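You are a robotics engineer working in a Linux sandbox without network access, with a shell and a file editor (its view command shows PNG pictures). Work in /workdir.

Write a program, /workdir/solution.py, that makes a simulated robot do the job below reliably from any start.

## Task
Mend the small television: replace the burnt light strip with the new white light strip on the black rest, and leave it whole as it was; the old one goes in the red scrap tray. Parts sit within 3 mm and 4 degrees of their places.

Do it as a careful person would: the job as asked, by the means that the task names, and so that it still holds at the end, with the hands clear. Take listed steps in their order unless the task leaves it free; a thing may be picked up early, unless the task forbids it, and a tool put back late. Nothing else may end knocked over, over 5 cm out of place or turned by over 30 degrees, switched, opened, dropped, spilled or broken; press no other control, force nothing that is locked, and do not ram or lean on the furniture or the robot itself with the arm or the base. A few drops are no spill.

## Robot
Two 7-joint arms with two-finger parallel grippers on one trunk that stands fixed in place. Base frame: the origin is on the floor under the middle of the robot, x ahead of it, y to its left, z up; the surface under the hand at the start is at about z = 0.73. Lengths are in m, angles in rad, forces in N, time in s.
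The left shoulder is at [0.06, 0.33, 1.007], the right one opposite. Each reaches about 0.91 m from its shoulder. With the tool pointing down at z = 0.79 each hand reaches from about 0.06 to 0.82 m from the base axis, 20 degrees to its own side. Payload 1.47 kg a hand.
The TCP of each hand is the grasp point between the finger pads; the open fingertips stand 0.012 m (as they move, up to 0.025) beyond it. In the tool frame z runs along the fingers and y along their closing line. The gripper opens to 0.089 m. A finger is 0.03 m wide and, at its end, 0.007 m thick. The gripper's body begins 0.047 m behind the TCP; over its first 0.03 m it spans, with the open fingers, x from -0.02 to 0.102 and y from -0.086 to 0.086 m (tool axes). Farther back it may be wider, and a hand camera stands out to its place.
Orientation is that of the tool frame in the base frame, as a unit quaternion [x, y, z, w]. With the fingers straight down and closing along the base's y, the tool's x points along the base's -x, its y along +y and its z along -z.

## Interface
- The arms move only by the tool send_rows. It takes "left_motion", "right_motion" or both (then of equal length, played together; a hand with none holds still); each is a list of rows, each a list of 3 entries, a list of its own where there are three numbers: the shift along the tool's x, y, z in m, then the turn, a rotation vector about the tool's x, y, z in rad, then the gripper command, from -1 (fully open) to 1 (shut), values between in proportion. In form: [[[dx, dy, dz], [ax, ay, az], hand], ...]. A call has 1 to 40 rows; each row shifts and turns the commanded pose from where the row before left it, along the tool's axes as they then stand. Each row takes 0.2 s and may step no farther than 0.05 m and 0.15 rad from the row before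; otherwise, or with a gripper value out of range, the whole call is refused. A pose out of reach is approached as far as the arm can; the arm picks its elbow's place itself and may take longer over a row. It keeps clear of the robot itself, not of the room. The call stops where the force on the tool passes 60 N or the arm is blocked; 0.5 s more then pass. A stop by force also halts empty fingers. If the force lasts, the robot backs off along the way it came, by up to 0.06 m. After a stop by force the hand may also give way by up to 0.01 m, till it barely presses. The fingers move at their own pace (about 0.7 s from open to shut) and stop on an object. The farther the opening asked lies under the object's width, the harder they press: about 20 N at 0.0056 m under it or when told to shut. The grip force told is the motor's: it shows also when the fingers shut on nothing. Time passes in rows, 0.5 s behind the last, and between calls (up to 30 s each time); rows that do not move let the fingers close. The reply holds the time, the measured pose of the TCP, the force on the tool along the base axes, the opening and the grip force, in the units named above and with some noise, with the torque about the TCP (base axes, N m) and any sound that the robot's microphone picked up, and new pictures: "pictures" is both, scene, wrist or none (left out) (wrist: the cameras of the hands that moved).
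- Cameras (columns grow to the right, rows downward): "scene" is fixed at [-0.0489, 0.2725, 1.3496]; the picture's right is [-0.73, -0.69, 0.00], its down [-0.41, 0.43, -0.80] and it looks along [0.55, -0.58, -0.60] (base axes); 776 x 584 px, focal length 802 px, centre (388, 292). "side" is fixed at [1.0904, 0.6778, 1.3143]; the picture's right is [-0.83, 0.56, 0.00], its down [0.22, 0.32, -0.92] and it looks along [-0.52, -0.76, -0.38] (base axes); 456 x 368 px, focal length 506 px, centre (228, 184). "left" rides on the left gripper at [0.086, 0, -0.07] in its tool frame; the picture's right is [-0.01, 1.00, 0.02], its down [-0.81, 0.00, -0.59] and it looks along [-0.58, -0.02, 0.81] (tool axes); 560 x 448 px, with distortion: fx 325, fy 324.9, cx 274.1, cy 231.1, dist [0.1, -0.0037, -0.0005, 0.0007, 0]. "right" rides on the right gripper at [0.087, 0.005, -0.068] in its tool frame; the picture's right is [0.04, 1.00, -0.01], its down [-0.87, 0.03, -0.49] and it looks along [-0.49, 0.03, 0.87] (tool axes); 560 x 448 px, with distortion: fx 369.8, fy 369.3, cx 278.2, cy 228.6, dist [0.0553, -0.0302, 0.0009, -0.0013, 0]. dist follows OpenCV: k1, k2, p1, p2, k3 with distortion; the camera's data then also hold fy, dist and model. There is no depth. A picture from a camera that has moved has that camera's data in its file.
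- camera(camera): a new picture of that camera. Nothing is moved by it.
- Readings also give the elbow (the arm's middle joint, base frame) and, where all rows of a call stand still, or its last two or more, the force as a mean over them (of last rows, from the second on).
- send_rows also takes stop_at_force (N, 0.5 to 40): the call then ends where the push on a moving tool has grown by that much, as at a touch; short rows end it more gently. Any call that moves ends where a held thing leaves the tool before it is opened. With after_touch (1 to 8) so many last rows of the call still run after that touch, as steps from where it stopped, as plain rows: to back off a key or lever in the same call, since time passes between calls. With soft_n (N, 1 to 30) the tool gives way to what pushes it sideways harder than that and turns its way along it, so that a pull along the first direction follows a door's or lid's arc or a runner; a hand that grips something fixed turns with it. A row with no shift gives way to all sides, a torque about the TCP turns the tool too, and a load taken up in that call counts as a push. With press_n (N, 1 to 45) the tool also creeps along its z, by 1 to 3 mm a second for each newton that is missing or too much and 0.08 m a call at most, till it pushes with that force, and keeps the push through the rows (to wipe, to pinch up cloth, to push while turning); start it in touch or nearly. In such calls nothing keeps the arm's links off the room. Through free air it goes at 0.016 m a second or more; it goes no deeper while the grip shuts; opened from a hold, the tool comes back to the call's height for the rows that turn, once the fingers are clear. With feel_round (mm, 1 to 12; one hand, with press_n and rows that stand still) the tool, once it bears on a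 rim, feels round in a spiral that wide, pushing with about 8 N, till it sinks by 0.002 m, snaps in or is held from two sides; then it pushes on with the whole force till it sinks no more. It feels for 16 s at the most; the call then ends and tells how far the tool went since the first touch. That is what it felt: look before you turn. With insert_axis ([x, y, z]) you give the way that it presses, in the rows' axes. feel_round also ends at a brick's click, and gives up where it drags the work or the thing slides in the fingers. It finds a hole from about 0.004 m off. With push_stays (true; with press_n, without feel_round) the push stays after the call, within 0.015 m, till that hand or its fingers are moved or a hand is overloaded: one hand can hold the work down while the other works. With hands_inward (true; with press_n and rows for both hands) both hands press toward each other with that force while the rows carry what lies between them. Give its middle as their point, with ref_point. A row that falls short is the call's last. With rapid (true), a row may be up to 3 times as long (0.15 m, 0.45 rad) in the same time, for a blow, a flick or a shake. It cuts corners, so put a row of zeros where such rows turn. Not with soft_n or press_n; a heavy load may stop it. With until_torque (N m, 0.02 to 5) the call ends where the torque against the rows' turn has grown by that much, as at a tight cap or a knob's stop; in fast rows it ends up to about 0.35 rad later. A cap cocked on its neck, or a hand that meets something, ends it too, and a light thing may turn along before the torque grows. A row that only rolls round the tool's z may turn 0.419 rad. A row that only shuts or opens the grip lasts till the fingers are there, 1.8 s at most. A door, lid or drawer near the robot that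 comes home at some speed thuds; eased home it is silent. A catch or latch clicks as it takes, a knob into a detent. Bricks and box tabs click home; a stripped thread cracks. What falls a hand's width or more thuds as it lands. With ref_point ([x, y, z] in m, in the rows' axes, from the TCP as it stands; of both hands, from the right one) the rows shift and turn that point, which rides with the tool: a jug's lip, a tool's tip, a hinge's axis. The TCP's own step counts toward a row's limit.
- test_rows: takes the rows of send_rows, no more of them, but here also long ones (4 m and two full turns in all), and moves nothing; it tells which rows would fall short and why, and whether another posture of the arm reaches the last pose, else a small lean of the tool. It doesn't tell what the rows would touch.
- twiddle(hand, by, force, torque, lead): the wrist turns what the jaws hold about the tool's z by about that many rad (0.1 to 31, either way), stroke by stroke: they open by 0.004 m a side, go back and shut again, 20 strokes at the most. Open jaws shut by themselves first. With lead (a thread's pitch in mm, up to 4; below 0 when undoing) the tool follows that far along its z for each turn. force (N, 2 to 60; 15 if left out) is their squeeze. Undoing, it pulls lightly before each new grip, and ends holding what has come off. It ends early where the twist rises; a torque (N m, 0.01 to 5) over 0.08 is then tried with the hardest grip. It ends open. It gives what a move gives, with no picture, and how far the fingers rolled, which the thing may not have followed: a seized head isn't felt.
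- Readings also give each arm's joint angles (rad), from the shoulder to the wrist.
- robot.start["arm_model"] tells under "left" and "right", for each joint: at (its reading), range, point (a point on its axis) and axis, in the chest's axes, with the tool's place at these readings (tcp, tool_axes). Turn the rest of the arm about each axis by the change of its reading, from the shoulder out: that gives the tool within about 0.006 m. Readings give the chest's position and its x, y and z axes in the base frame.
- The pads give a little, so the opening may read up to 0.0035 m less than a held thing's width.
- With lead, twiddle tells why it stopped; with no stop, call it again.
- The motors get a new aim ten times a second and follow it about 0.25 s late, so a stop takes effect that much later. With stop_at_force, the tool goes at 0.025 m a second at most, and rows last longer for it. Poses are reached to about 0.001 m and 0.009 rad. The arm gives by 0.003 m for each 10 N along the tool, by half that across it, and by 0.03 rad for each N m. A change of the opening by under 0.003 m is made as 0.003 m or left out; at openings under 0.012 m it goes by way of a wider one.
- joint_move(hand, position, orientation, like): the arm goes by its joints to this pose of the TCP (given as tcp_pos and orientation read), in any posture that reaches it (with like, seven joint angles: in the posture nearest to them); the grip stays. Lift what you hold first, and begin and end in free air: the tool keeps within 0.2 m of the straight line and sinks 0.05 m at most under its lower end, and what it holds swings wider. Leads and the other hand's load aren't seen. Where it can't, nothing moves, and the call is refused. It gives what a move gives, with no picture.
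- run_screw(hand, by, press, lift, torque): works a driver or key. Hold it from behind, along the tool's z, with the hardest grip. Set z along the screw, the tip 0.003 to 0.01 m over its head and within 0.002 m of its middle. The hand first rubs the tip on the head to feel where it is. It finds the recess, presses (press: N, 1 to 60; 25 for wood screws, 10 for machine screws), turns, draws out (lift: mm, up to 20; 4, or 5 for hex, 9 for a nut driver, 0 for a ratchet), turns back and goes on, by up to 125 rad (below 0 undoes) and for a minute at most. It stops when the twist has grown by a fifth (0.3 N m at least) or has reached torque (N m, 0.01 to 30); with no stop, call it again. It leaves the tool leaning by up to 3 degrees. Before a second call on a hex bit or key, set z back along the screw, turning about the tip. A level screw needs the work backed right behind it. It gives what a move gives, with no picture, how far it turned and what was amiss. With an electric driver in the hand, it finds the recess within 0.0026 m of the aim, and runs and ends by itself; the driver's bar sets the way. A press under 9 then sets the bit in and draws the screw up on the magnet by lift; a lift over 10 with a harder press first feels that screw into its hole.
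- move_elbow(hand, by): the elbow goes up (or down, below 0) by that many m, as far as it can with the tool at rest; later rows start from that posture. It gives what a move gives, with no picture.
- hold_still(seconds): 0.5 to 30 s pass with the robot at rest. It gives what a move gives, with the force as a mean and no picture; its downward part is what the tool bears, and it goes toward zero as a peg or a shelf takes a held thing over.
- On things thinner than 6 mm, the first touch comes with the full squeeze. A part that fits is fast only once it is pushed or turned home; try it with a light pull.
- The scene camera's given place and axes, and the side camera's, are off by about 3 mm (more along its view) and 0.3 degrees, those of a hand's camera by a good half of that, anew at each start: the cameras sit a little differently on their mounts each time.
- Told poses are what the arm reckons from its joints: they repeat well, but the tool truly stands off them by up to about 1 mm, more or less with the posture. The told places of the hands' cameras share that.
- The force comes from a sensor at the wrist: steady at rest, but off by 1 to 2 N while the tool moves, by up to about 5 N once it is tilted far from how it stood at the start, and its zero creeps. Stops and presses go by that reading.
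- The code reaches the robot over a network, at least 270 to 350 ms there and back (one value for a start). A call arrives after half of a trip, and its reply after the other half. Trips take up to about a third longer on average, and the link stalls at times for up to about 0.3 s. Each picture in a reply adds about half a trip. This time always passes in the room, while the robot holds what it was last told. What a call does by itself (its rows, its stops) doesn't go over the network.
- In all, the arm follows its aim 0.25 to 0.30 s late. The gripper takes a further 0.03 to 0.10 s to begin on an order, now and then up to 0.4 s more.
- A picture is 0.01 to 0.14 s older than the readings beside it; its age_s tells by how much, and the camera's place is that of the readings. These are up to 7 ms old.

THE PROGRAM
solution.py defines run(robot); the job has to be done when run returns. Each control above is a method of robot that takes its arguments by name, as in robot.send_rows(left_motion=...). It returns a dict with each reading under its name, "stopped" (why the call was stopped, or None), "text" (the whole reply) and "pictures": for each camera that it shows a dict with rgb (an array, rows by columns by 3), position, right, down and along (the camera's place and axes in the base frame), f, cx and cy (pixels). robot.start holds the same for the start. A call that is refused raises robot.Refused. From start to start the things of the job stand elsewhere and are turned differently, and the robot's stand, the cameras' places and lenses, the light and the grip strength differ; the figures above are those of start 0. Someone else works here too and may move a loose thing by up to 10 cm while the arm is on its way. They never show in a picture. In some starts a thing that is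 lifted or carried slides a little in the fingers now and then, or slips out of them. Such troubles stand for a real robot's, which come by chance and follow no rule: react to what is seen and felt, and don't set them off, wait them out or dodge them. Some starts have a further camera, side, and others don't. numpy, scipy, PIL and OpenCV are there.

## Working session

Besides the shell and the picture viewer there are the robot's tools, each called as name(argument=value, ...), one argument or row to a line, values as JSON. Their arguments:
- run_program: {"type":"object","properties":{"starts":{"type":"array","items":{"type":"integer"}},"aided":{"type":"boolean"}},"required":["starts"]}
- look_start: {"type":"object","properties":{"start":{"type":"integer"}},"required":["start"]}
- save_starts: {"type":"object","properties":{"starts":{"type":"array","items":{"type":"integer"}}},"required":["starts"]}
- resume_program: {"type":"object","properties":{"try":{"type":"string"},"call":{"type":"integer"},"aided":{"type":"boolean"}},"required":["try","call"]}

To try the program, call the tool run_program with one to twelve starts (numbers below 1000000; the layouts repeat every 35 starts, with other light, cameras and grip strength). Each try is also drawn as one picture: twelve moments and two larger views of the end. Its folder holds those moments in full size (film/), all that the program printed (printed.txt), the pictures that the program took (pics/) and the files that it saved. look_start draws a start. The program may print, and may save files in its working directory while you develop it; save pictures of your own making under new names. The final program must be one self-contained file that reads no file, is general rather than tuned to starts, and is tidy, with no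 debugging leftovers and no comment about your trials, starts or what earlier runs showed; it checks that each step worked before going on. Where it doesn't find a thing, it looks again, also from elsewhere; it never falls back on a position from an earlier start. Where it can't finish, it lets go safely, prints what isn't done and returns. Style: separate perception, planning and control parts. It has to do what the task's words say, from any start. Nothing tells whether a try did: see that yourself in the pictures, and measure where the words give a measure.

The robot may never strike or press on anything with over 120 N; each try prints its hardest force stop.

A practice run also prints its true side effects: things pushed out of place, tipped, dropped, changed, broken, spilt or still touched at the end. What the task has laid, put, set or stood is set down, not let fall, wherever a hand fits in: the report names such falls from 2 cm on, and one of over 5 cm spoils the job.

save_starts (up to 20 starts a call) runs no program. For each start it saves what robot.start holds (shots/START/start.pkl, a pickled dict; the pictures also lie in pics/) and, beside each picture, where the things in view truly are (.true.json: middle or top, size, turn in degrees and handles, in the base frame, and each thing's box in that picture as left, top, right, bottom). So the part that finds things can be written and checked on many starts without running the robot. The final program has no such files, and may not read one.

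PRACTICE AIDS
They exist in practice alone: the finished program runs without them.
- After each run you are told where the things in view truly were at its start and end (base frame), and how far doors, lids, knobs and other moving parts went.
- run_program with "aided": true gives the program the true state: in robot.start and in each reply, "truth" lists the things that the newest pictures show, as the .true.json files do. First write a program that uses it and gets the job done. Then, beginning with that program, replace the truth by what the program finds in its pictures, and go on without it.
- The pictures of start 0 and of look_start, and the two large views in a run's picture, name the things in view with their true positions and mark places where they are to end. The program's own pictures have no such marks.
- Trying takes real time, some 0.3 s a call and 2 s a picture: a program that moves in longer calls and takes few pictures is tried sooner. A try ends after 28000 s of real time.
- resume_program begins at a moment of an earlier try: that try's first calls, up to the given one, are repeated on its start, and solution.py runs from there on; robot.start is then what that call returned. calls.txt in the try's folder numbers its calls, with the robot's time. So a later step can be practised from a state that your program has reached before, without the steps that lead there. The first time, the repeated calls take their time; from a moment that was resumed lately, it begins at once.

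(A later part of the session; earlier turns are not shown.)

```bash
cd /workdir && ls -la . src dev runs && cat src/10_geometry.py src/20_view.py
```

```text
.:
total 48
drwxr-xr-x  8 agent agent 4096 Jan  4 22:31 .
drwxr-xr-x 22 root  root  4096 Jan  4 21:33 ..
drwxr-xr-x  2 agent agent 4096 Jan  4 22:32 dev
drwxr-xr-x  2 agent agent 4096 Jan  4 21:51 pics
drwxr-xr-x 12 agent agent 4096 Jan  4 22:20 runs
drwxr-xr-x 57 agent agent 4096 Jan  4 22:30 shots
-rw-r--r--  1 agent agent 7743 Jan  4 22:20 solution.py
drwxr-xr-x  2 agent agent 4096 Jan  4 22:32 src
drwxr-xr-x  3 agent agent 4096 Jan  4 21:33 start0
-rw-r--r--  1 agent agent  927 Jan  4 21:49 summ.py

dev:
total 36
drwxr-xr-x 2 agent agent 4096 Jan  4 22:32 .
drwxr-xr-x 8 agent agent 4096 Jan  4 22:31 ..
-rw-r--r-- 1 agent agent  669 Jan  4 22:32 env.py
-rw-r--r-- 1 agent agent 1954 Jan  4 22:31 fingers.py
-rw-r--r-- 1 agent agent 2774 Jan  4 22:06 kin0.py
-rw-r--r-- 1 agent agent 2636 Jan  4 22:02 lib0.py
-rw-r--r-- 1 agent agent  648 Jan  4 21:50 mont.py
-rw-r--r-- 1 agent agent  326 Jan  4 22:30 shots.py
-rw-r--r-- 1 agent agent 1144 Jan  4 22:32 t.py

runs:
total 48
drwxr-xr-x 12 agent agent 4096 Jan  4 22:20 .
drwxr-xr-x  8 agent agent 4096 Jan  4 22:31 ..
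drwxr-xr-x  4 agent agent 4096 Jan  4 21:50 003_start0
drwxr-xr-x  4 agent agent 4096 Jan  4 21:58 004_start0
drwxr-xr-x  4 agent agent 4096 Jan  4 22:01 005_start0
drwxr-xr-x  4 agent agent 4096 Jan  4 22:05 006_start0
drwxr-xr-x  4 agent agent 4096 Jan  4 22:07 007_start0
drwxr-xr-x  4 agent agent 4096 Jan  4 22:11 008_start0
drwxr-xr-x  4 agent agent 4096 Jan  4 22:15 009_start0
drwxr-xr-x  4 agent agent 4096 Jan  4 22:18 010_start0
drwxr-xr-x  4 agent agent 4096 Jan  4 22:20 011_start0
drwxr-xr-x  4 agent agent 4096 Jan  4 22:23 012_start0

src:
total 36
drwxr-xr-x 2 agent agent  4096 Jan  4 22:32 .
drwxr-xr-x 8 agent agent  4096 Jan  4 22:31 ..
-rw-r--r-- 1 agent agent  2138 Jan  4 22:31 10_geometry.py
-rw-r--r-- 1 agent agent 10606 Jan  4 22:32 20_view.py
-rw-r--r-- 1 agent agent 11833 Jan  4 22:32 30_parts.py
import itertools
from dataclasses import dataclass

import cv2
import numpy as np
from scipy import fft
from scipy.spatial.transform import Rotation

# =============================================================================
# Geometry: poses are 4 x 4 matrices, lengths are in m
# =============================================================================

X, Y, Z = np.eye(3)
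HANDS = ("left", "right")
SIDE = {"left": 1.0, "right": -1.0}
OTHER = {"left": "right", "right": "left"}
FULL_OPENING = 0.0889
FINGER_HALF_WIDTH = 0.015


def pose_of(rotation, position):
    pose = np.eye(4)
    pose[:3, :3], pose[:3, 3] = rotation, position
    return pose


def shift(x=0.0, y=0.0, z=0.0):
    return pose_of(np.eye(3), (x, y, z))


def turn(axis, angle=1.0):
    return pose_of(cv2.Rodrigues(np.asarray(axis, float) * angle)[0], (0, 0, 0))


def inverse(pose):
    return pose_of(pose[:3, :3].T, -pose[:3, :3].T @ pose[:3, 3])


def apply(pose, points):
    return np.asarray(points) @ pose[:3, :3].T + pose[:3, 3]


def rotation_vector(rotation):
    return Rotation.from_matrix(rotation[:3, :3]).as_rotvec()


def yaw_of(pose):
    return np.arctan2(-pose[0, 1], pose[1, 1])


def tilt_of(pose):
    return np.arccos(np.clip(pose[2, 2], -1, 1))


def level(position, yaw):
    return shift(*position) @ turn(Z, yaw)


def unit(vectors):
    return vectors / np.maximum(np.linalg.norm(vectors, axis=-1, keepdims=True), 1e-12)


def difference(pose, other):
    """Distance and angle between two poses."""
    return (np.linalg.norm(pose[:3, 3] - other[:3, 3]),
            np.linalg.norm(rotation_vector(inverse(pose) @ other)))


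def facing(pose, like):
    """Of the two alike-looking poses of a symmetric part, the one turned most like `like`."""
    return pose if pose[:3, 1] @ like[:3, 1] >= 0 else pose @ turn(Z, np.pi)


def box_corners(xs, ys, zs):
    return np.array(list(itertools.product(xs, ys, zs)), float)


def tip_length(opening):
    """How far the fingertips stand beyond the TCP; they swing on 55 mm links."""
    return np.sqrt(0.055 ** 2 - (opening / 2 - 0.009) ** 2) - 0.030


POINT_DOWN = turn(Y, np.pi)


# =============================================================================
# Perception
# =============================================================================

class View:
    """One picture with its camera; a hand's picture also knows the tool's pose and opening."""

    def __init__(self, picture, tool=None, opening=None, mount_error=np.eye(4)):
        self.rgb = np.asarray(picture["rgb"], np.float32)
        self.tool, self.opening = tool, opening
        axes = np.column_stack([picture[key] for key in ("right", "down", "along")])
        self.camera = pose_of(Rotation.from_matrix(axes).as_matrix(), picture["position"])
        self.focal = np.array([picture["f"], picture.get("fy", picture["f"])], float)
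        self.centre = np.array([picture["cx"], picture["cy"]], float) - 0.5
        self.distortion = np.array(picture.get("dist", np.zeros(5)), float)
        self.open_area = np.zeros(self.rgb.shape[:2], np.uint8)
        self.open_area[4:-4, 4:-4] = 1
        self._channels = {}
        if tool is not None:
            self.camera = tool @ mount_error @ inverse(tool) @ self.camera
            self.hide_hand(tool, opening, own=True)

    @property
    def eye(self):
        return self.camera[:3, 3]

    def project(self, points, camera=None):
        """Pixels of points; those well outside the field of view land far off the picture."""
        local = apply(inverse(self.camera if camera is None else camera), points)
        depth = np.maximum(local[..., 2], 1e-3)
        x, y = np.clip(local[..., 0] / depth, -5, 5), np.clip(local[..., 1] / depth, -5, 5)
        k1, k2, p1, p2, k3 = self.distortion
        r2 = np.minimum(x * x + y * y, 1.7)
        radial = 1 + r2 * (k1 + r2 * (k2 + r2 * k3))
        bent = np.stack([x * radial + 2 * p1 * x * y + p2 * (r2 + 2 * x * x),
                         y * radial + 2 * p2 * x * y + p1 * (r2 + 2 * y * y)], -1)
        return bent * self.focal + self.centre

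    def on_plane(self, pixel, height):
        """The point at this height that a pixel shows."""
        bent = ((np.asarray(pixel, float) - self.centre) / self.focal).reshape(1, 1, 2)
        straight = cv2.undistortPoints(bent, np.eye(3), self.distortion).ravel()
        ray = self.camera[:3, :3] @ np.append(straight, 1.0)
        return self.eye + ray * (height - self.eye[2]) / ray[2]

    def hide(self, corners):
        """Leave out of all measurements what a convex body covers."""
        hull = cv2.convexHull(np.rint(self.project(corners)).astype(np.int32))
        cv2.fillConvexPoly(self.open_area, hull, 0)

    def hide_hand(self, tool, opening, own=False):
        pad, tip, spare = opening / 2, tip_length(opening), 0.001 if own else 0.004
        half = FINGER_HALF_WIDTH + spare
        for side in (1, -1):
            for thickness, start in ((0.007, 0.0), (0.015, 0.018), (0.04, 0.04)):
                ys = side * (pad - spare), side * (pad + thickness + spare)
                self.hide(apply(tool, box_corners((-half, half), ys, (tip - start + spare, -0.06))))

    def shows(self, pixels):
        rows, columns = self.open_area.shape
        return self.open_area[np.clip(np.rint(pixels[..., 1]), 0, rows - 1).astype(int),
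                              np.clip(np.rint(pixels[..., 0]), 0, columns - 1).astype(int)] > 0

    def channel(self, weights):
        """A mix of the logarithms of red, green and blue, so that the exposure drops out of its steps."""
        if weights not in self._channels:
            self._channels[weights] = np.log(self.rgb + 20) @ np.float32(weights)
        return self._channels[weights]


def sample(image, pixels):
    flat = pixels.reshape(len(pixels), -1, 2).astype(np.float32)
    values = cv2.remap(image, flat, None, cv2.INTER_LINEAR, borderMode=cv2.BORDER_REPLICATE)
    return values.reshape(pixels.shape[:-1] + image.shape[2:])


BRIGHTNESS, REDNESS, BLUENESS = (0.3, 0.4, 0.3), (1.0, -1.0, 0.0), (-1.0, 0.0, 1.0)


@dataclass
class Edges:
    """Points on a part's edges, with the edge's direction and the side on which the channel is higher."""
    points: np.ndarray
    tangents: np.ndarray
    uphill: np.ndarray

    def __add__(self, other):
        return Edges(*(np.vstack(pair) for pair in zip(vars(self).values(), vars(other).values())))

    def __getitem__(self, chosen):
        return Edges(self.points[chosen], self.tangents[chosen], self.uphill[chosen])

    def moved(self, pose):
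        return Edges(apply(pose, self.points), self.tangents @ pose[:3, :3].T, self.uphill @ pose[:3, :3].T)


NO_EDGES = Edges(*np.zeros((3, 0, 3)))


def line(start, end, uphill, spacing):
    start, end = np.array(start, float), np.array(end, float)
    count = max(2, round(np.linalg.norm(end - start) / spacing))
    points = np.linspace(start, end, count + 2)[1:-1]
    return Edges(points, np.tile(unit(end - start), (count, 1)), np.tile(uphill, (count, 1)).astype(float))


@dataclass
class Matches:
    """Where one view shows a model's edge points, and how many of them it could have shown."""
    view: View
    edges: Edges
    pixels: np.ndarray
    normals: np.ndarray
    expected: int


def match_edges(view, edges, pose, weights, reach, least_step=0.02):
    """Look across each edge, `reach` pixels to either side, for a step of the right sign."""
    placed = edges.moved(pose)
    pixels = view.project(placed.points)
    along = unit(view.project(placed.points + 1e-3 * placed.tangents) - pixels)
    normals = along[:, ::-1] * (1, -1)
    normals *= np.sign(np.sum(normals * (view.project(placed.points + 1e-3 * placed.uphill) - pixels), 1))[:, None]
    seen = view.shows(pixels) & view.shows(pixels + reach * normals) & view.shows(pixels - reach * normals)
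    edges, pixels, along, normals = edges[seen], pixels[seen], along[seen], normals[seen]
    if not seen.any():
        return Matches(view, edges, pixels, normals, 0)
    offsets = np.arange(-reach - 1.5, reach + 1.6, 0.5)
    grid = (pixels[:, None, None] + offsets[None, :, None, None] * normals[:, None, None]
            + np.arange(-2, 3)[None, None, :, None] * along[:, None, None])
    colours = sample(view.rgb, grid).mean(2)
    ahead, behind, offsets = colours[:, 4:], colours[:, :-4], offsets[2:-2]
    steps = np.log((ahead + 20) / (behind + 20)) @ weights
    is_peak = (steps[:, 1:-1] >= steps[:, :-2]) & (steps[:, 1:-1] >= steps[:, 2:])
    merit = np.sqrt(np.maximum(steps[:, 1:-1], 0)) * is_peak * np.exp(-0.5 * (offsets[1:-1] / reach) ** 2)
    index, best = np.arange(len(pixels)), merit.argmax(1) + 1
    # The step's middle is taken in plain intensities: logarithms would draw it to the dark side.
    mix = weights / (ahead[index, best] + behind[index, best] + 40)
    slopes = np.einsum("nkc,nc->nk", ahead - behind, mix) * (np.abs(offsets - offsets[best, None]) <= 1.5)
    slopes = np.maximum(slopes - 0.5 * slopes.max(1, keepdims=True), 1e-9)
    found = pixels + normals * (slopes @ offsets / slopes.sum(1))[:, None]
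    good = (merit.max(1) > 0) & (steps[index, best] > least_step)
    return Matches(view, edges[good], found[good], normals[good], len(pixels))


def robust_solve(residuals, freedom, prior, tolerance):
    """Gauss-Newton on pixel residuals, with each unknown held near `prior` by its `freedom`."""
    values = np.zeros(len(freedom))
    start = residuals(values)
    jacobian = np.column_stack([(residuals(1e-5 * axis) - start) / 1e-5 for axis in np.eye(len(freedom))])
    stiffness = 1 / np.maximum(freedom, 1e-7) ** 2
    errors = start
    for width in tolerance * np.array([3, 2, 1.5, 1, 1, 1]):
        weighted = jacobian.T / (1 + (errors / width) ** 2) ** 2
        values = np.linalg.solve(weighted @ jacobian + np.diag(stiffness), stiffness * prior - weighted @ start)
        errors = start + jacobian @ values
    return values, errors


def nudge(values):
    """A small shift, turn and growth as one matrix."""
    return shift(*values[:3]) @ turn(values[3:6]) @ np.diag([1 + values[6]] * 3 + [1])


def pixel_errors(matches, pose):
    return np.concatenate([np.sum((m.view.project(apply(pose, m.edges.points)) - m.pixels) * m.normals, 1)
                           for m in matches])


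def finger_outline():
    """The outline of the open fingertips as the hand's own camera sees it, in the tool frame."""
    pad, tip, back, front = FULL_OPENING / 2, 0.0106, -0.0152, 0.0144
    edges = NO_EDGES
    for side in (1, -1):
        inner, outer = side * pad, side * (pad + 0.0071)
        edges += line((-0.011, inner, tip), (0.011, inner, tip), -side * Y, 0.0015)
        edges += line((back, inner, tip - 0.005), (back, inner, tip - 0.022), -side * Y, 0.0015)
        edges += line((front, inner + side * 0.002, tip), (front, outer - side * 0.0006, tip), Z, 0.0007)
        edges += line((0.015, outer, tip - 0.004), (0.015, outer, tip - 0.014), side * Y, 0.0015)
    return edges


def measure_mount_error(pictures, tools):
    """How a hand's camera sits off its told place, from where it sees its own open fingers."""
    views = [View(picture) for picture in pictures]
    for view, tool in zip(views, tools):
        view.camera = inverse(tool) @ view.camera
    best, best_share = np.eye(4), 0.0
    for depth in (0.0, -0.005, 0.005):
        pose = shift(-0.6 * depth, 0, 0.8 * depth)
        for reach in (14, 8, 4, 2):
            matches = [match_edges(view, finger_outline(), pose, BRIGHTNESS, reach, 0.1) for view in views]
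            step, errors = robust_solve(lambda values: pixel_errors(matches, pose @ shift(*values)),
                                        np.full(3, 0.01), np.zeros(3), reach / 3)
            pose = pose @ shift(*step)
        share = np.sum(np.abs(errors) < 0.7) / max(1, sum(m.expected for m in matches))
        if share > best_share:
            best, best_share = inverse(pose), share
    return best, best_share


class TopView:
    """A level grid on which pictures are laid out as if seen from straight above."""

    def __init__(self, middle, radius, cell):
        self.cell = cell
        self.xs, self.ys = (middle[i] + np.arange(-radius, radius, cell) for i in (0, 1))

    def pixels(self, view, plane):
        """Pixels of the grid's points; `plane` is the pose of the grid."""
        xs, ys = np.meshgrid(self.xs, self.ys, indexing="ij")
        return view.project(apply(plane, np.stack([xs, ys, np.zeros_like(xs)], -1)))

    def cells(self, points):
        index = np.rint((np.asarray(points)[..., :2] - (self.xs[0], self.ys[0])) / self.cell).astype(int)
        index = np.clip(index, 0, (len(self.xs) - 1, len(self.ys) - 1))
        return index[..., 0], index[..., 1]
```

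```bash
cd /workdir && cat src/30_parts.py dev/env.py dev/shots.py dev/kin0.py
```

```text
# --- What the parts look like. Sizes are nominal; one measured factor scales them all. ---

def rectangle(half, uphill_inward, spacing, middle=(0, 0, 0)):
    """The four sides of a level rectangle, each with its outward direction."""
    for across, along in ((X, Y), (Y, X)):
        for outward in (across, -across):
            mid, reach = middle + outward * np.append(half, 0), along * np.append(half, 0)
            yield line(mid - reach, mid + reach, -outward if uphill_inward else outward, spacing), outward


def wall_angle(edges, wall_normal, depth, eye):
    """Under what angle an eye sees the wall below each edge point; negative where it is hidden."""
    sight = eye - edges.points
    return depth * (sight @ wall_normal) / np.sum(sight ** 2, 1)


class Part:
    """A part's long axis is its y. Its edges depend on where the eye is, in the part's frame."""
    channel = BRIGHTNESS
    search_cell = 0.0025

    def __init__(self, scale):
        self.scale = scale

    def edges(self, eye=None):
        raise NotImplementedError

    def plausible(self, views, pose):
        return True

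    def corners(self, margin=0.0):
        (x, y), (low, high) = self.half + margin, self.heights
        return box_corners((-x, x), (-y, y), (low - margin, high + margin))


class Panel(Part):
    """A sheet in a raised bright rim; the origin is in the middle, level with the rim's top."""

    def __init__(self, scale, name, half, rim, recess, side_height, height, seat_height, dark):
        super().__init__(scale)
        self.name, self.dark = name, dark
        self.half = scale * np.array(half)
        self.rim, self.recess, self.side_height, self.height, self.seat_height = (
            scale * np.array([rim, recess, side_height, height, seat_height]))
        self.heights = (-self.height, 0.0)

    def edges(self, eye=None):
        found = NO_EDGES
        for half, sign, depth in ((self.half, 1, self.side_height), (self.half - self.rim, -1, self.recess)):
            for side, outward in rectangle(half, sign > 0, 0.005):
                if eye is not None:
                    angle = wall_angle(side, sign * outward, depth, eye)
                    side = side[(angle < 0.001) | (angle > 0.012)]
                found += side
        return found

    def plausible(self, views, pose):
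        ring = sum((side for side, _ in rectangle(self.half - self.rim / 2, True, 0.02)), NO_EDGES).points
        rim, sheet = (typical(views, apply(pose, points), BRIGHTNESS) for points in (ring, 0.55 * ring))
        return np.isnan(rim - sheet) or (rim - sheet > 0.35) == self.dark


def screen_part(scale):
    return Panel(scale, "screen", (0.0837, 0.1327), rim=0.0137, recess=0.009, side_height=0.029,
                 height=0.029, seat_height=0.023, dark=True)


def diffuser_part(scale):
    return Panel(scale, "diffuser", (0.080, 0.129), rim=0.009, recess=0.010, side_height=0.012,
                 height=0.017, seat_height=0.012, dark=False)


class Strip(Part):
    """A light strip; the origin is in the middle of the board's upper face."""
    search_cell = 0.0015

    def __init__(self, scale, burnt):
        super().__init__(scale)
        self.burnt, self.name = burnt, "burnt strip" if burnt else "new strip"
        self.half = scale * np.array([0.009, 0.110])
        self.thickness, self.lens_width = scale * 0.002, scale * 0.015
        self.heights = (-self.thickness, scale * 0.0075)

    def pads(self):
        size, spots = self.scale * np.array([0.0035, 0.0045]), self.scale * np.array([-0.066, -0.022, 0.022, 0.066])
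        return sum((side for y in spots for side, _ in rectangle(size, False, 0.0025, y * Y)), NO_EDGES)

    def edges(self, eye=None):
        outline = sum((side for side, _ in rectangle(self.half, not self.burnt, 0.004)), NO_EDGES)
        from_lens = np.abs(outline.points[:, 1:2] / self.scale - (-0.09, 0, 0.09)).min(1)
        return self.pads() + outline[from_lens > 0.012]

    def board_redness(self, views, pose):
        spots = box_corners((-0.0065, 0.0065), (-0.066, -0.03, -0.022, 0.022, 0.03, 0.066), (0,))
        return typical(views, apply(pose, self.scale * spots), REDNESS)

    def plausible(self, views, pose):
        pads = box_corners((0,), (-0.066, -0.022, 0.022, 0.066), (0,))
        pads_redder = typical(views, apply(pose, self.scale * pads), REDNESS) - self.board_redness(views, pose)
        return pads_redder < 0.05 if self.burnt else pads_redder > 0.05


class Case(Part):
    """The open case; the origin is in the middle, level with the rim's top."""
    name = "case"
    search_cell = 0.002

    def __init__(self, scale):
        super().__init__(scale)
        self.half, self.inner = scale * np.array([[0.080, 0.129], [0.077, 0.126]])
        self.height, self.depth, self.pin_height = scale * np.array([0.038, 0.026, 0.009])
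        self.heights = (-self.height, 0.0)
        self.strip = Strip(scale, burnt=False)
        self.fixed_seats = (-1, 1)

    def seat(self, side):
        return shift(side * 0.038 * self.scale, 0, self.strip.thickness - self.depth)

    def pin(self, side, end):
        """Where a post's foot is when the post is home."""
        return self.seat(side) @ shift(y=end * 0.045 * self.scale)

    def edges(self, eye=None):
        found = sum((self.strip.pads().moved(self.seat(side)) for side in self.fixed_seats), NO_EDGES)
        for side, outward in rectangle(self.inner, True, 0.005):
            if eye is not None and wall_angle(side, -outward, 1.0, eye)[0] > 0:
                side = side.moved(shift(z=-0.0015 * self.scale))    # the white lining ends below the rim
            found += side
        return found


class Tray(Part):
    """The scrap tray; the origin is in the middle, level with the rim's top."""
    name = "scrap tray"
    channel = REDNESS

    def __init__(self, scale):
        super().__init__(scale)
        self.half = scale * np.array([0.035, 0.130])
        self.height, self.depth = scale * 0.022, scale * 0.018
        self.heights = (-self.height, 0.0)

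    def edges(self, eye=None):
        found = NO_EDGES
        for side, outward in rectangle(self.half, True, 0.006):
            if eye is not None:
                wall_shows = wall_angle(side, outward, 1.0, eye)[0] > 0
                side = side.moved(shift(z=0.0015 - self.height if wall_shows else -0.0015))
            found += side
        return found

    def plausible(self, views, pose):
        floor = box_corners((-0.015, 0.015), np.linspace(-0.1, 0.1, 6), (-self.depth / 2,))
        return typical(views, apply(pose, floor), REDNESS) > 0.4


def typical(views, points, weights):
    """The median of a channel over those points that the views show; NaN if they show none."""
    values = []
    for view in views:
        pixels = view.project(points)
        values.extend(sample(view.channel(weights), pixels)[view.shows(pixels)])
    return np.median(values) if values else np.nan


# --- Finding a part: a coarse search over a plane, then a fit of its edges in the pictures. ---

LEVEL_AT_HEIGHT = np.array([1, 1, 0, 0, 0, 1, 0]) * 0.02
LEVEL = np.array([1, 1, 1, 0, 0, 1, 0]) * 0.02
ANY_POSE = np.array([1, 1, 1, 2, 2, 2, 0]) * 0.02
ANY_SIZE = np.array([0, 0, 0, 0, 0, 0, 1]) * 0.05


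@dataclass
class Sighting:
    pose: np.ndarray
    growth: float    # size relative to the model
    support: int     # edge points that the pictures confirm
    share: float     # ... as a share of those in view


def fit(part, views, guess, freedom, slack=0.005):
    """Refine a pose that is at most about `slack` off."""
    pose, total = guess, np.zeros(7)
    for fraction in (1, 0.7, 0.45, 0.25, 0.1, 0):
        matches, reaches = [], []
        for view in views:
            pixels_per_metre = view.focal[0] / np.linalg.norm(view.eye - pose[:3, 3])
            reaches.append(np.clip(round(fraction * slack * pixels_per_metre), 2, 30))
            edges = part.edges(apply(np.linalg.inv(pose), view.eye))
            matches.append(match_edges(view, edges, pose, part.channel, reaches[-1]))
        if sum(len(m.pixels) for m in matches) < 12:
            return Sighting(guess, 1.0, 0, 0.0)
        step, errors = robust_solve(lambda values: pixel_errors(matches, pose @ nudge(values)),
                                    freedom, -total, max(reaches) / 2.5)
        pose, total = pose @ nudge(step), total + step
    growth, support = np.linalg.norm(pose[:3, 0]), int(np.sum(np.abs(errors) < 1.2))
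    return Sighting(pose_of(pose[:3, :3] / growth, pose[:3, 3]), growth, support,
                    support / sum(m.expected for m in matches))


def slope_field(part, views, grid, plane):
    """Directions in which the part's channel rises on a plane, as complex numbers of at most unit size."""
    field, count = 0j, 0.0
    for view in views:
        pixels = grid.pixels(view, plane)
        image = cv2.GaussianBlur(sample(view.channel(part.channel), pixels), (0, 0), 0.9)
        seen = cv2.erode(view.shows(pixels).astype(np.uint8), np.ones((5, 5)))
        along_x, along_y = np.gradient(image)
        slope = along_x + 1j * along_y
        field, count = field + seen * slope / (np.abs(slope) + 0.04), count + seen
    return (field / np.sqrt(np.maximum(count, 1))).astype(np.complex64)


def search(part, views, plane, radius, yaw_range=np.pi / 2, count=3):
    """The likeliest poses, with scores, within `radius` of a plane's origin and `yaw_range` of its axes."""
    grid = TopView((0, 0), radius + np.linalg.norm(part.half) + 0.005, part.search_cell)
    size = (fft.next_fast_len(len(grid.xs)),) * 2
    spectrum = fft.fft2(slope_field(part, views, grid, plane), size)
    near = np.hypot(grid.xs[:, None], grid.ys) <= radius
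    edges, peaks = part.edges(), []
    for yaw in np.arange(-yaw_range, yaw_range, np.radians(1.5)):
        turned, pattern = edges.moved(turn(Z, yaw)), np.zeros(size, np.complex64)
        cells = np.rint(turned.points[:, :2] / grid.cell).astype(int)
        np.add.at(pattern, tuple(cells.T), turned.uphill[:, 0] + 1j * turned.uphill[:, 1])
        scores = fft.ifft2(spectrum * np.conj(fft.fft2(pattern))).real[:len(near), :len(near)] * near
        i, j = np.unravel_index(scores.argmax(), scores.shape)
        peaks.append((scores[i, j] / len(cells), plane @ level((grid.xs[i], grid.ys[j], 0), yaw)))
    distinct = []
    for score, pose in sorted(peaks, key=lambda peak: -peak[0]):
        gaps = [difference(pose, other) for _, other in distinct]
        if len(distinct) < count and all(distance > 0.008 or angle > 0.1 for distance, angle in gaps):
            distinct.append((score, pose))
    return distinct


def best_sighting(part, views, guesses, freedom, slack=0.005, least_share=0.5):
    """The best supported fit that looks like the part, or None."""
    sightings = [fit(part, views, guess, freedom, slack) for guess in guesses]
    sightings = [s for s in sightings if s.share >= least_share and s.support >= 25 and part.plausible(views, s.pose)]
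    return max(sightings, key=lambda s: s.support * s.share, default=None)


def find_closed_set(views, plane, radius):
    """The screen's pose and the parts' scale while neither that nor the height is known, or None."""
    found = []
    for view in views:
        peaks = []
        for scale in (0.92, 0.96, 1.0, 1.04, 1.08):
            part = screen_part(scale)
            part.search_cell = 0.005
            peaks += [(score, pose, part) for score, pose in search(part, [view], plane, radius, count=1)]
        _, guess, part = max(peaks, key=lambda peak: peak[0])
        alone = best_sighting(part, [view], [guess], LEVEL_AT_HEIGHT + ANY_SIZE, 0.008)
        if alone:
            found.append((alone.support * alone.share, alone.pose, part.scale * alone.growth))
    return max(found, key=lambda entry: entry[0])[1:] if found else None

import glob as _g,sys,pickle,time
for _f in sorted(_g.glob('/workdir/src/[1-9]*.py')): exec(compile(open(_f).read(),_f,'exec'))
sys.path.insert(0,'/workdir/dev')
import shots
np.set_printoptions(suppress=True,precision=4,linewidth=170)
def tool_of(d,h): return pose_of(Rotation.from_quat(d[h+'_orientation']).as_matrix(),d[h+'_tcp_pos'])
_M={}
def mount(s,h):
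    if (s,h) not in _M:
        d=shots.start(s); _M[s,h]=measure_mount_error([d['pictures'][h]],[tool_of(d,h)])[0]
    return _M[s,h]
def oldview(f,h='right',s=0):
    d=pickle.load(open('/workdir/runs/'+f+'.pkl','rb'))
    return View(d['pic'],tool_of(d['read'],h),d['read'][h+'_gripper_width'],mount(s,h))
import json,glob,pickle,os
def truth(s):
    th={}
    for f in glob.glob(f'/workdir/shots/{s}/pics/*.true.json'):
        for t in json.load(open(f))['things']: th[t['name']]=t
    return th
def start(s): return pickle.load(open(f'/workdir/shots/{s}/start.pkl','rb'))
ALL=sorted(int(x) for x in os.listdir('/workdir/shots'))

def skew_rot(axis, a):
    x,y,z=axis; K=np.array([[0,-z,y],[z,0,-x],[-y,x,0]])
    return np.eye(3)+np.sin(a)*K+(1-np.cos(a))*K@K
class Kin:
    def __init__(s,start,h):
        m=start['arm_model'][h]; A=np.array(start['chest axes']).T; o=np.array(start['chest position'])
        s.at=np.array(m['at']); s.rng=np.array(m['range']); s.pt=np.array(m['point'])@A.T+o
        s.ax=np.array(m['axis'])@A.T; s.ax/=np.linalg.norm(s.ax,axis=1)[:,None]
        s.tcp=A@m['tcp']+o; s.R=Rot.from_matrix(A@np.array(m['tool_axes']).T).as_matrix()
        s.sign=np.sign(s.ax[0][2])
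    def fk(s,q):
        R=np.eye(3);t=np.zeros(3);P=[];A=[]
        for i in range(7):
            P.append(R@s.pt[i]+t);A.append(R@s.ax[i])
            Ri=skew_rot(s.ax[i],q[i]-s.at[i]); t=t+R@(s.pt[i]-Ri@s.pt[i]); R=R@Ri
        return R@s.tcp+t,R@s.R,np.array(P),np.array(A)
    def ik(s,p,R):
        d=p-0.25*R[:,2]-s.pt[0]; az=np.arctan2(d[1],d[0]); yaw=np.arctan2(-R[0,1],R[1,1])
        q7=(az-yaw)%(2*np.pi)-np.pi
        q=np.array([s.sign*az,0.5,0,1.7,0,1.0,s.sign*q7]); free=[0,1,3,4,5,6]
        for it in range(40):
            pp,RR,P,A=s.fk(q)
            e=np.r_[p-pp,0.3*Rot.from_matrix(R@RR.T).as_rotvec()]
            if np.linalg.norm(e)<1e-4:
                q[6]=(q[6]+np.pi)%(2*np.pi)-np.pi
                return q
            J=np.vstack([np.cross(A,pp-P).T,0.3*A.T])[:,free]
            dq=np.linalg.solve(J.T@J+1e-5*np.eye(6),J.T@e)
            q[free]+=dq*min(1,0.4/np.abs(dq).max()); q[3]=min(q[3],2.65)
        return None
def jm(r,h,p,R):
    k=Kin(r.r.start if 'arm_model' in r.r.start else START,h); p=np.array(p,float); q=k.ik(p,R)
    rep=r.upd(r.r.joint_move(hand=h,position=p.tolist(),orientation=Rot.from_matrix(R).as_quat().tolist(),like=q.tolist()))
    r.show(h,rep,'jm->%s'%np.round(p,4)); print('    like',q.round(2),'got',r.last[h+'_joint angles'])
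    return rep
def both(r,dl,dr,n=1,still=0,Rz=np.eye(3),**kw):
    m={}
    for h,d in(('left',dl),('right',dr)):
        _,R=r.pose(h); d=np.r_[d,0,0,0][:6]; m[h+'_motion']=[[(R.T@Rz@d[:3]/n).tolist(),(R.T@Rz@d[3:]/n).tolist(),r.grip[h]]]*n+[[[0,0,0],[0,0,0],r.grip[h]]]*still
    rep=r.upd(r.r.send_rows(**m,**kw)); L=r.last
    extra=[l[:200] for l in rep['text'].split('\n') if not l.startswith(('left_','right_','chest','time_s')) and 'joints allow' not in l]
    f=lambda k,n=1:(Rz.T@L[k]).round(n).tolist()
    print('B',f('left_tcp_pos',4),f('right_tcp_pos',4),'F',f('left_ft_force'),f('right_ft_force'),f('right_ft_torque',2),L['right_gripper_width'],extra)
    return rep
def grab(r,h,p,R):
    r.setgrip(h,0.035)
    jm(r,h,p+[0,0,0.08],R)
    r.move(h,p+[0,0,0.028],R)
    r.move(h,p+[0,0,0.01],R,step=0.001,stop_at_force=3)
    q,_=r.pose(h)
    r.move(h,q+[0,0,0.0015],R)
    r.setgrip(h,0)
```

```bash
cd /workdir && cat dev/lib0.py; cat solution.py | tail -120
```

```text
import numpy as np, cv2, json, pickle
from scipy.spatial.transform import Rotation as Rot

def down(yaw=0.0):
    return Rot.from_euler('z', yaw).as_matrix() @ np.diag([-1.0, 1.0, -1.0])
def rot(axis, a):
    axis=np.array(axis,float)
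    return Rot.from_rotvec(axis/np.linalg.norm(axis)*a).as_matrix()

class Rob:
    def __init__(s, robot):
        s.r=robot; s.last=dict(robot.start); s.n=0
        s.grip={h:(-1.0 if s.last[h+'_gripper_width']>0.085 else (1.0 if s.last[h+'_grip_force']>5 else s.g(s.last[h+'_gripper_width']))) for h in('left','right')}
        s.truth={}
        s.upd(robot.start)
    def g(s,w): return float(np.clip(1-2*w/0.089,-1,1))
    def upd(s,rep):
        s.last.update(rep)
        t=rep.get('truth')
        if t:
            if isinstance(t,dict): t=t.get('things',t)
            for x in t: s.truth[x['name']]=x
        return rep
    def pose(s,h):
        return np.array(s.last[h+'_tcp_pos']), Rot.from_quat(s.last[h+'_orientation']).as_matrix()
    def rows(s,h,p,R,step=0.04,astep=0.13,n=None):
        p0,R0=s.pose(h)
        if R is None: R=R0
        p=np.array(p,float)
        rv=Rot.from_matrix(R0.T@R).as_rotvec()
        if n is None: n=max(1,int(np.ceil(np.linalg.norm(p-p0)/step)),int(np.ceil(np.linalg.norm(rv)/astep)))
        out=[];Rc=R0
        for i in range(n):
            out.append([(Rc.T@(p-p0)/n).tolist(),(rv/n).tolist(),s.grip[h]])
            Rc=Rc@Rot.from_rotvec(rv/n).as_matrix()
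        return out
    def move(s,h,p,R=None,step=0.04,astep=0.13,**kw):
        rows=s.rows(h,p,R,step,astep)
        for i in range(0,len(rows),40):
            rep=s.upd(s.r.send_rows(**{h+'_motion':rows[i:i+40]},**kw))
            if rep['stopped']: break
        s.show(h,rep,'move->%s'%np.round(p,4))
        return rep
    def show(s,h,rep,tag=''):
        L=s.last
        extra=[l for l in rep['text'].split('\n') if not l.startswith(('left_','right_','chest','time_s')) and 'joints allow' not in l]
        print(tag,h,'t',L['time_s'],'p',L[h+'_tcp_pos'],'F',L[h+'_ft_force'],'T',L[h+'_ft_torque'],'w',L[h+'_gripper_width'],L[h+'_grip_force'],[e[:170] for e in extra])
    def setgrip(s,h,w):
        s.grip[h]=s.g(w)
        rep=s.upd(s.r.send_rows(**{h+'_motion':[[[0,0,0],[0,0,0],s.grip[h]]]*2}))
        s.show(h,rep,'grip %.3f'%w); return rep
    def pic(s,c,name=None):
        rep=s.upd(s.r.camera(camera=c)); p=rep['pictures'][c]
        if name:
            cv2.imwrite(name+'.png',p['rgb'][:,:,::-1])
            pickle.dump(dict(pic=p,truth=dict(s.truth),read={k:v for k,v in s.last.items() if k not in('pictures','truth')}),open(name+'.pkl','wb'))
        return p
        L=s.last
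        extra=[l for l in rep['text'].split('\n') if not l.startswith(('left_','right_','chest','time_s')) and 'joints allow' not in l]
        print(tag,h,'t',L['time_s'],'p',L[h+'_tcp_pos'],'F',L[h+'_ft_force'],'T',L[h+'_ft_torque'],'w',L[h+'_gripper_width'],L[h+'_grip_force'],[e[:170] for e in extra])
    def setgrip(s,h,w):
        s.grip[h]=s.g(w)
        rep=s.upd(s.r.send_rows(**{h+'_motion':[[[0,0,0],[0,0,0],s.grip[h]]]*2}))
        s.show(h,rep,'grip %.3f'%w); return rep
    def pic(s,c,name=None):
        rep=s.upd(s.r.camera(camera=c)); p=rep['pictures'][c]
        if name:
            cv2.imwrite(name+'.png',p['rgb'][:,:,::-1])
            pickle.dump(dict(pic=p,truth=dict(s.truth),read={k:v for k,v in s.last.items() if k not in('pictures','truth')}),open(name+'.pkl','wb'))
        return p

def skew_rot(axis, a):
    x,y,z=axis; K=np.array([[0,-z,y],[z,0,-x],[-y,x,0]])
    return np.eye(3)+np.sin(a)*K+(1-np.cos(a))*K@K
class Kin:
    def __init__(s,start,h):
        m=start['arm_model'][h]; A=np.array(start['chest axes']).T; o=np.array(start['chest position'])
        s.at=np.array(m['at']); s.rng=np.array(m['range']); s.pt=np.array(m['point'])@A.T+o
        s.ax=np.array(m['axis'])@A.T; s.ax/=np.linalg.norm(s.ax,axis=1)[:,None]
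        s.tcp=A@m['tcp']+o; s.R=Rot.from_matrix(A@np.array(m['tool_axes']).T).as_matrix()
        s.sign=np.sign(s.ax[0][2])
    def fk(s,q):
        R=np.eye(3);t=np.zeros(3);P=[];A=[]
        for i in range(7):
            P.append(R@s.pt[i]+t);A.append(R@s.ax[i])
            Ri=skew_rot(s.ax[i],q[i]-s.at[i]); t=t+R@(s.pt[i]-Ri@s.pt[i]); R=R@Ri
        return R@s.tcp+t,R@s.R,np.array(P),np.array(A)
    def ik(s,p,R):
        d=p-0.25*R[:,2]-s.pt[0]; az=np.arctan2(d[1],d[0]); yaw=np.arctan2(-R[0,1],R[1,1])
        q7=(az-yaw)%(2*np.pi)-np.pi
        q=np.array([s.sign*az,0.5,0,1.7,0,1.0,s.sign*q7]); free=[0,1,3,4,5,6]
        for it in range(40):
            pp,RR,P,A=s.fk(q)
            e=np.r_[p-pp,0.3*Rot.from_matrix(R@RR.T).as_rotvec()]
            if np.linalg.norm(e)<1e-4:
                q[6]=(q[6]+np.pi)%(2*np.pi)-np.pi
                return q
            J=np.vstack([np.cross(A,pp-P).T,0.3*A.T])[:,free]
            dq=np.linalg.solve(J.T@J+1e-5*np.eye(6),J.T@e)
            q[free]+=dq*min(1,0.4/np.abs(dq).max()); q[3]=min(q[3],2.65)
        return None
def jm(r,h,p,R):
    k=Kin(r.r.start if 'arm_model' in r.r.start else START,h); p=np.array(p,float); q=k.ik(p,R)
    rep=r.upd(r.r.joint_move(hand=h,position=p.tolist(),orientation=Rot.from_matrix(R).as_quat().tolist(),like=q.tolist()))
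    r.show(h,rep,'jm->%s'%np.round(p,4)); print('    like',q.round(2),'got',r.last[h+'_joint angles'])
    return rep
def both(r,dl,dr,n=1,still=0,Rz=np.eye(3),**kw):
    m={}
    for h,d in(('left',dl),('right',dr)):
        _,R=r.pose(h); d=np.r_[d,0,0,0][:6]; m[h+'_motion']=[[(R.T@Rz@d[:3]/n).tolist(),(R.T@Rz@d[3:]/n).tolist(),r.grip[h]]]*n+[[[0,0,0],[0,0,0],r.grip[h]]]*still
    rep=r.upd(r.r.send_rows(**m,**kw)); L=r.last
    extra=[l[:200] for l in rep['text'].split('\n') if not l.startswith(('left_','right_','chest','time_s')) and 'joints allow' not in l]
    f=lambda k,n=1:(Rz.T@L[k]).round(n).tolist()
    print('B',f('left_tcp_pos',4),f('right_tcp_pos',4),'F',f('left_ft_force'),f('right_ft_force'),f('right_ft_torque',2),L['right_gripper_width'],extra)
    return rep
def grab(r,h,p,R):
    r.setgrip(h,0.035)
    jm(r,h,p+[0,0,0.08],R)
    r.move(h,p+[0,0,0.028],R)
    r.move(h,p+[0,0,0.01],R,step=0.001,stop_at_force=3)
    q,_=r.pose(h)
    r.move(h,q+[0,0,0.0015],R)
    r.setgrip(h,0)
START=pickle.load(open('/workdir/shots/0/start.pkl','rb'))
def one(r,d,Rz,n=1):
    h='right';_,R=r.pose(h); d=np.r_[d,0,0,0][:6]
    rep=r.upd(r.r.send_rows(right_motion=[[(R.T@Rz@d[:3]/n).tolist(),(R.T@Rz@d[3:]/n).tolist(),1]]*n+[[[0,0,0],[0,0,0],1]]*2))
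    print(rep['right_tcp_pos'][2],(Rz.T@rep['right_ft_force']).round(1),rep.get('heard'),rep['stopped'])
    return 'pop' in rep['text']
def run(robot):
    r=Rob(robot)
    yaw=np.radians(-16); Rz=rot([0,0,1],yaw)
    h='right'; R=down(yaw+np.pi/2)
    c=np.array([0.528,-0.135,0.741])
    for k,sg in enumerate((1,-1)):
        p=c+Rz@[0,sg*0.044,0.0255+0.004]
        r.setgrip(h,0.028)
        jm(r,h,p+[0,0,0.05],R)
        r.move(h,p,R,step=0.01)
        r.setgrip(h,0); r.pic(h,'g%d'%k)
        for i in range(12):
            if one(r,[0,0,0.0005],Rz): break
        else: return
        r.move(h,p+[0,0,0.02],R,step=0.005); r.pic(h,'u%d'%k)
        if k==0:
            r.move(h,p+[0,0,0.1],R)
            Rs=rot([1,0,0],1.3)@down(np.pi/2)
            r.move(h,[0.5,0.0,0.98],Rs)
            Rl=rot([1,0,0],-1.15)@down(-np.pi/2)
            tip=np.array([0.5,0.0,0.98])+Rs[:,2]*0.028
            jm(r,'left',[0.45,0.35,1.0],down(-1.5));r.move('left',tip+Rs[:,2]*0.135-Rl@[0.086,0,-0.07],Rl); r.pic('left','under')
            r.move('left',[0.45,0.35,1.0],down(-1.5))
            r.move(h,p+[0,0,0.15],R);jm(r,h,p+[0,0,0.1],R)
        q=p+Rz@[0.0375,sg*0.04,0]
        r.move(h,q+[0,0,0.02],R)
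        r.move(h,q+[0,0,0.002],R)
        r.move(h,q+[0,0,-0.01],R,step=0.001,stop_at_force=3)
        r.setgrip(h,0.028)
        r.move(h,q+[0,0,0.05],R)
    p=c+[0,0,0.0255]
    r.setgrip(h,0.03)
    r.move(h,p+[0,0,0.04],R); r.pic(h,'s0')
    r.move(h,p+[0,0,0.005],R)
    r.move(h,p+[0,0,-0.005],R,step=0.001,stop_at_force=3)
    r.setgrip(h,0); r.pic(h,'s1')
    for i in range(8): one(r,[0,0,0.0015],Rz)
    r.move(h,p+[0,0,0.02],R,step=0.005); r.pic(h,'s2')
    r.move(h,p+[0,0,0.07],R)
    Rt=down(np.radians(88))
    r.move(h,[0.356,-0.425,0.836],Rt)
    r.move(h,[0.356,-0.425,0.766],Rt)
    r.move(h,[0.356,-0.425,0.75],Rt,step=0.001,stop_at_force=3)
    r.setgrip(h,0.03)
    r.move(h,[0.356,-0.425,0.86],Rt)
    jm(r,h,p+[0,0,0.03],R); r.pic(h,'p0')
    jm(r,h,p+[0,0,0.08],R)
    jm(r,h,c+Rz@[0.03,0.03,0.06],Rz@rot([1,0,0],0.5)@down(np.pi/2)); r.pic(h,'p1')
```

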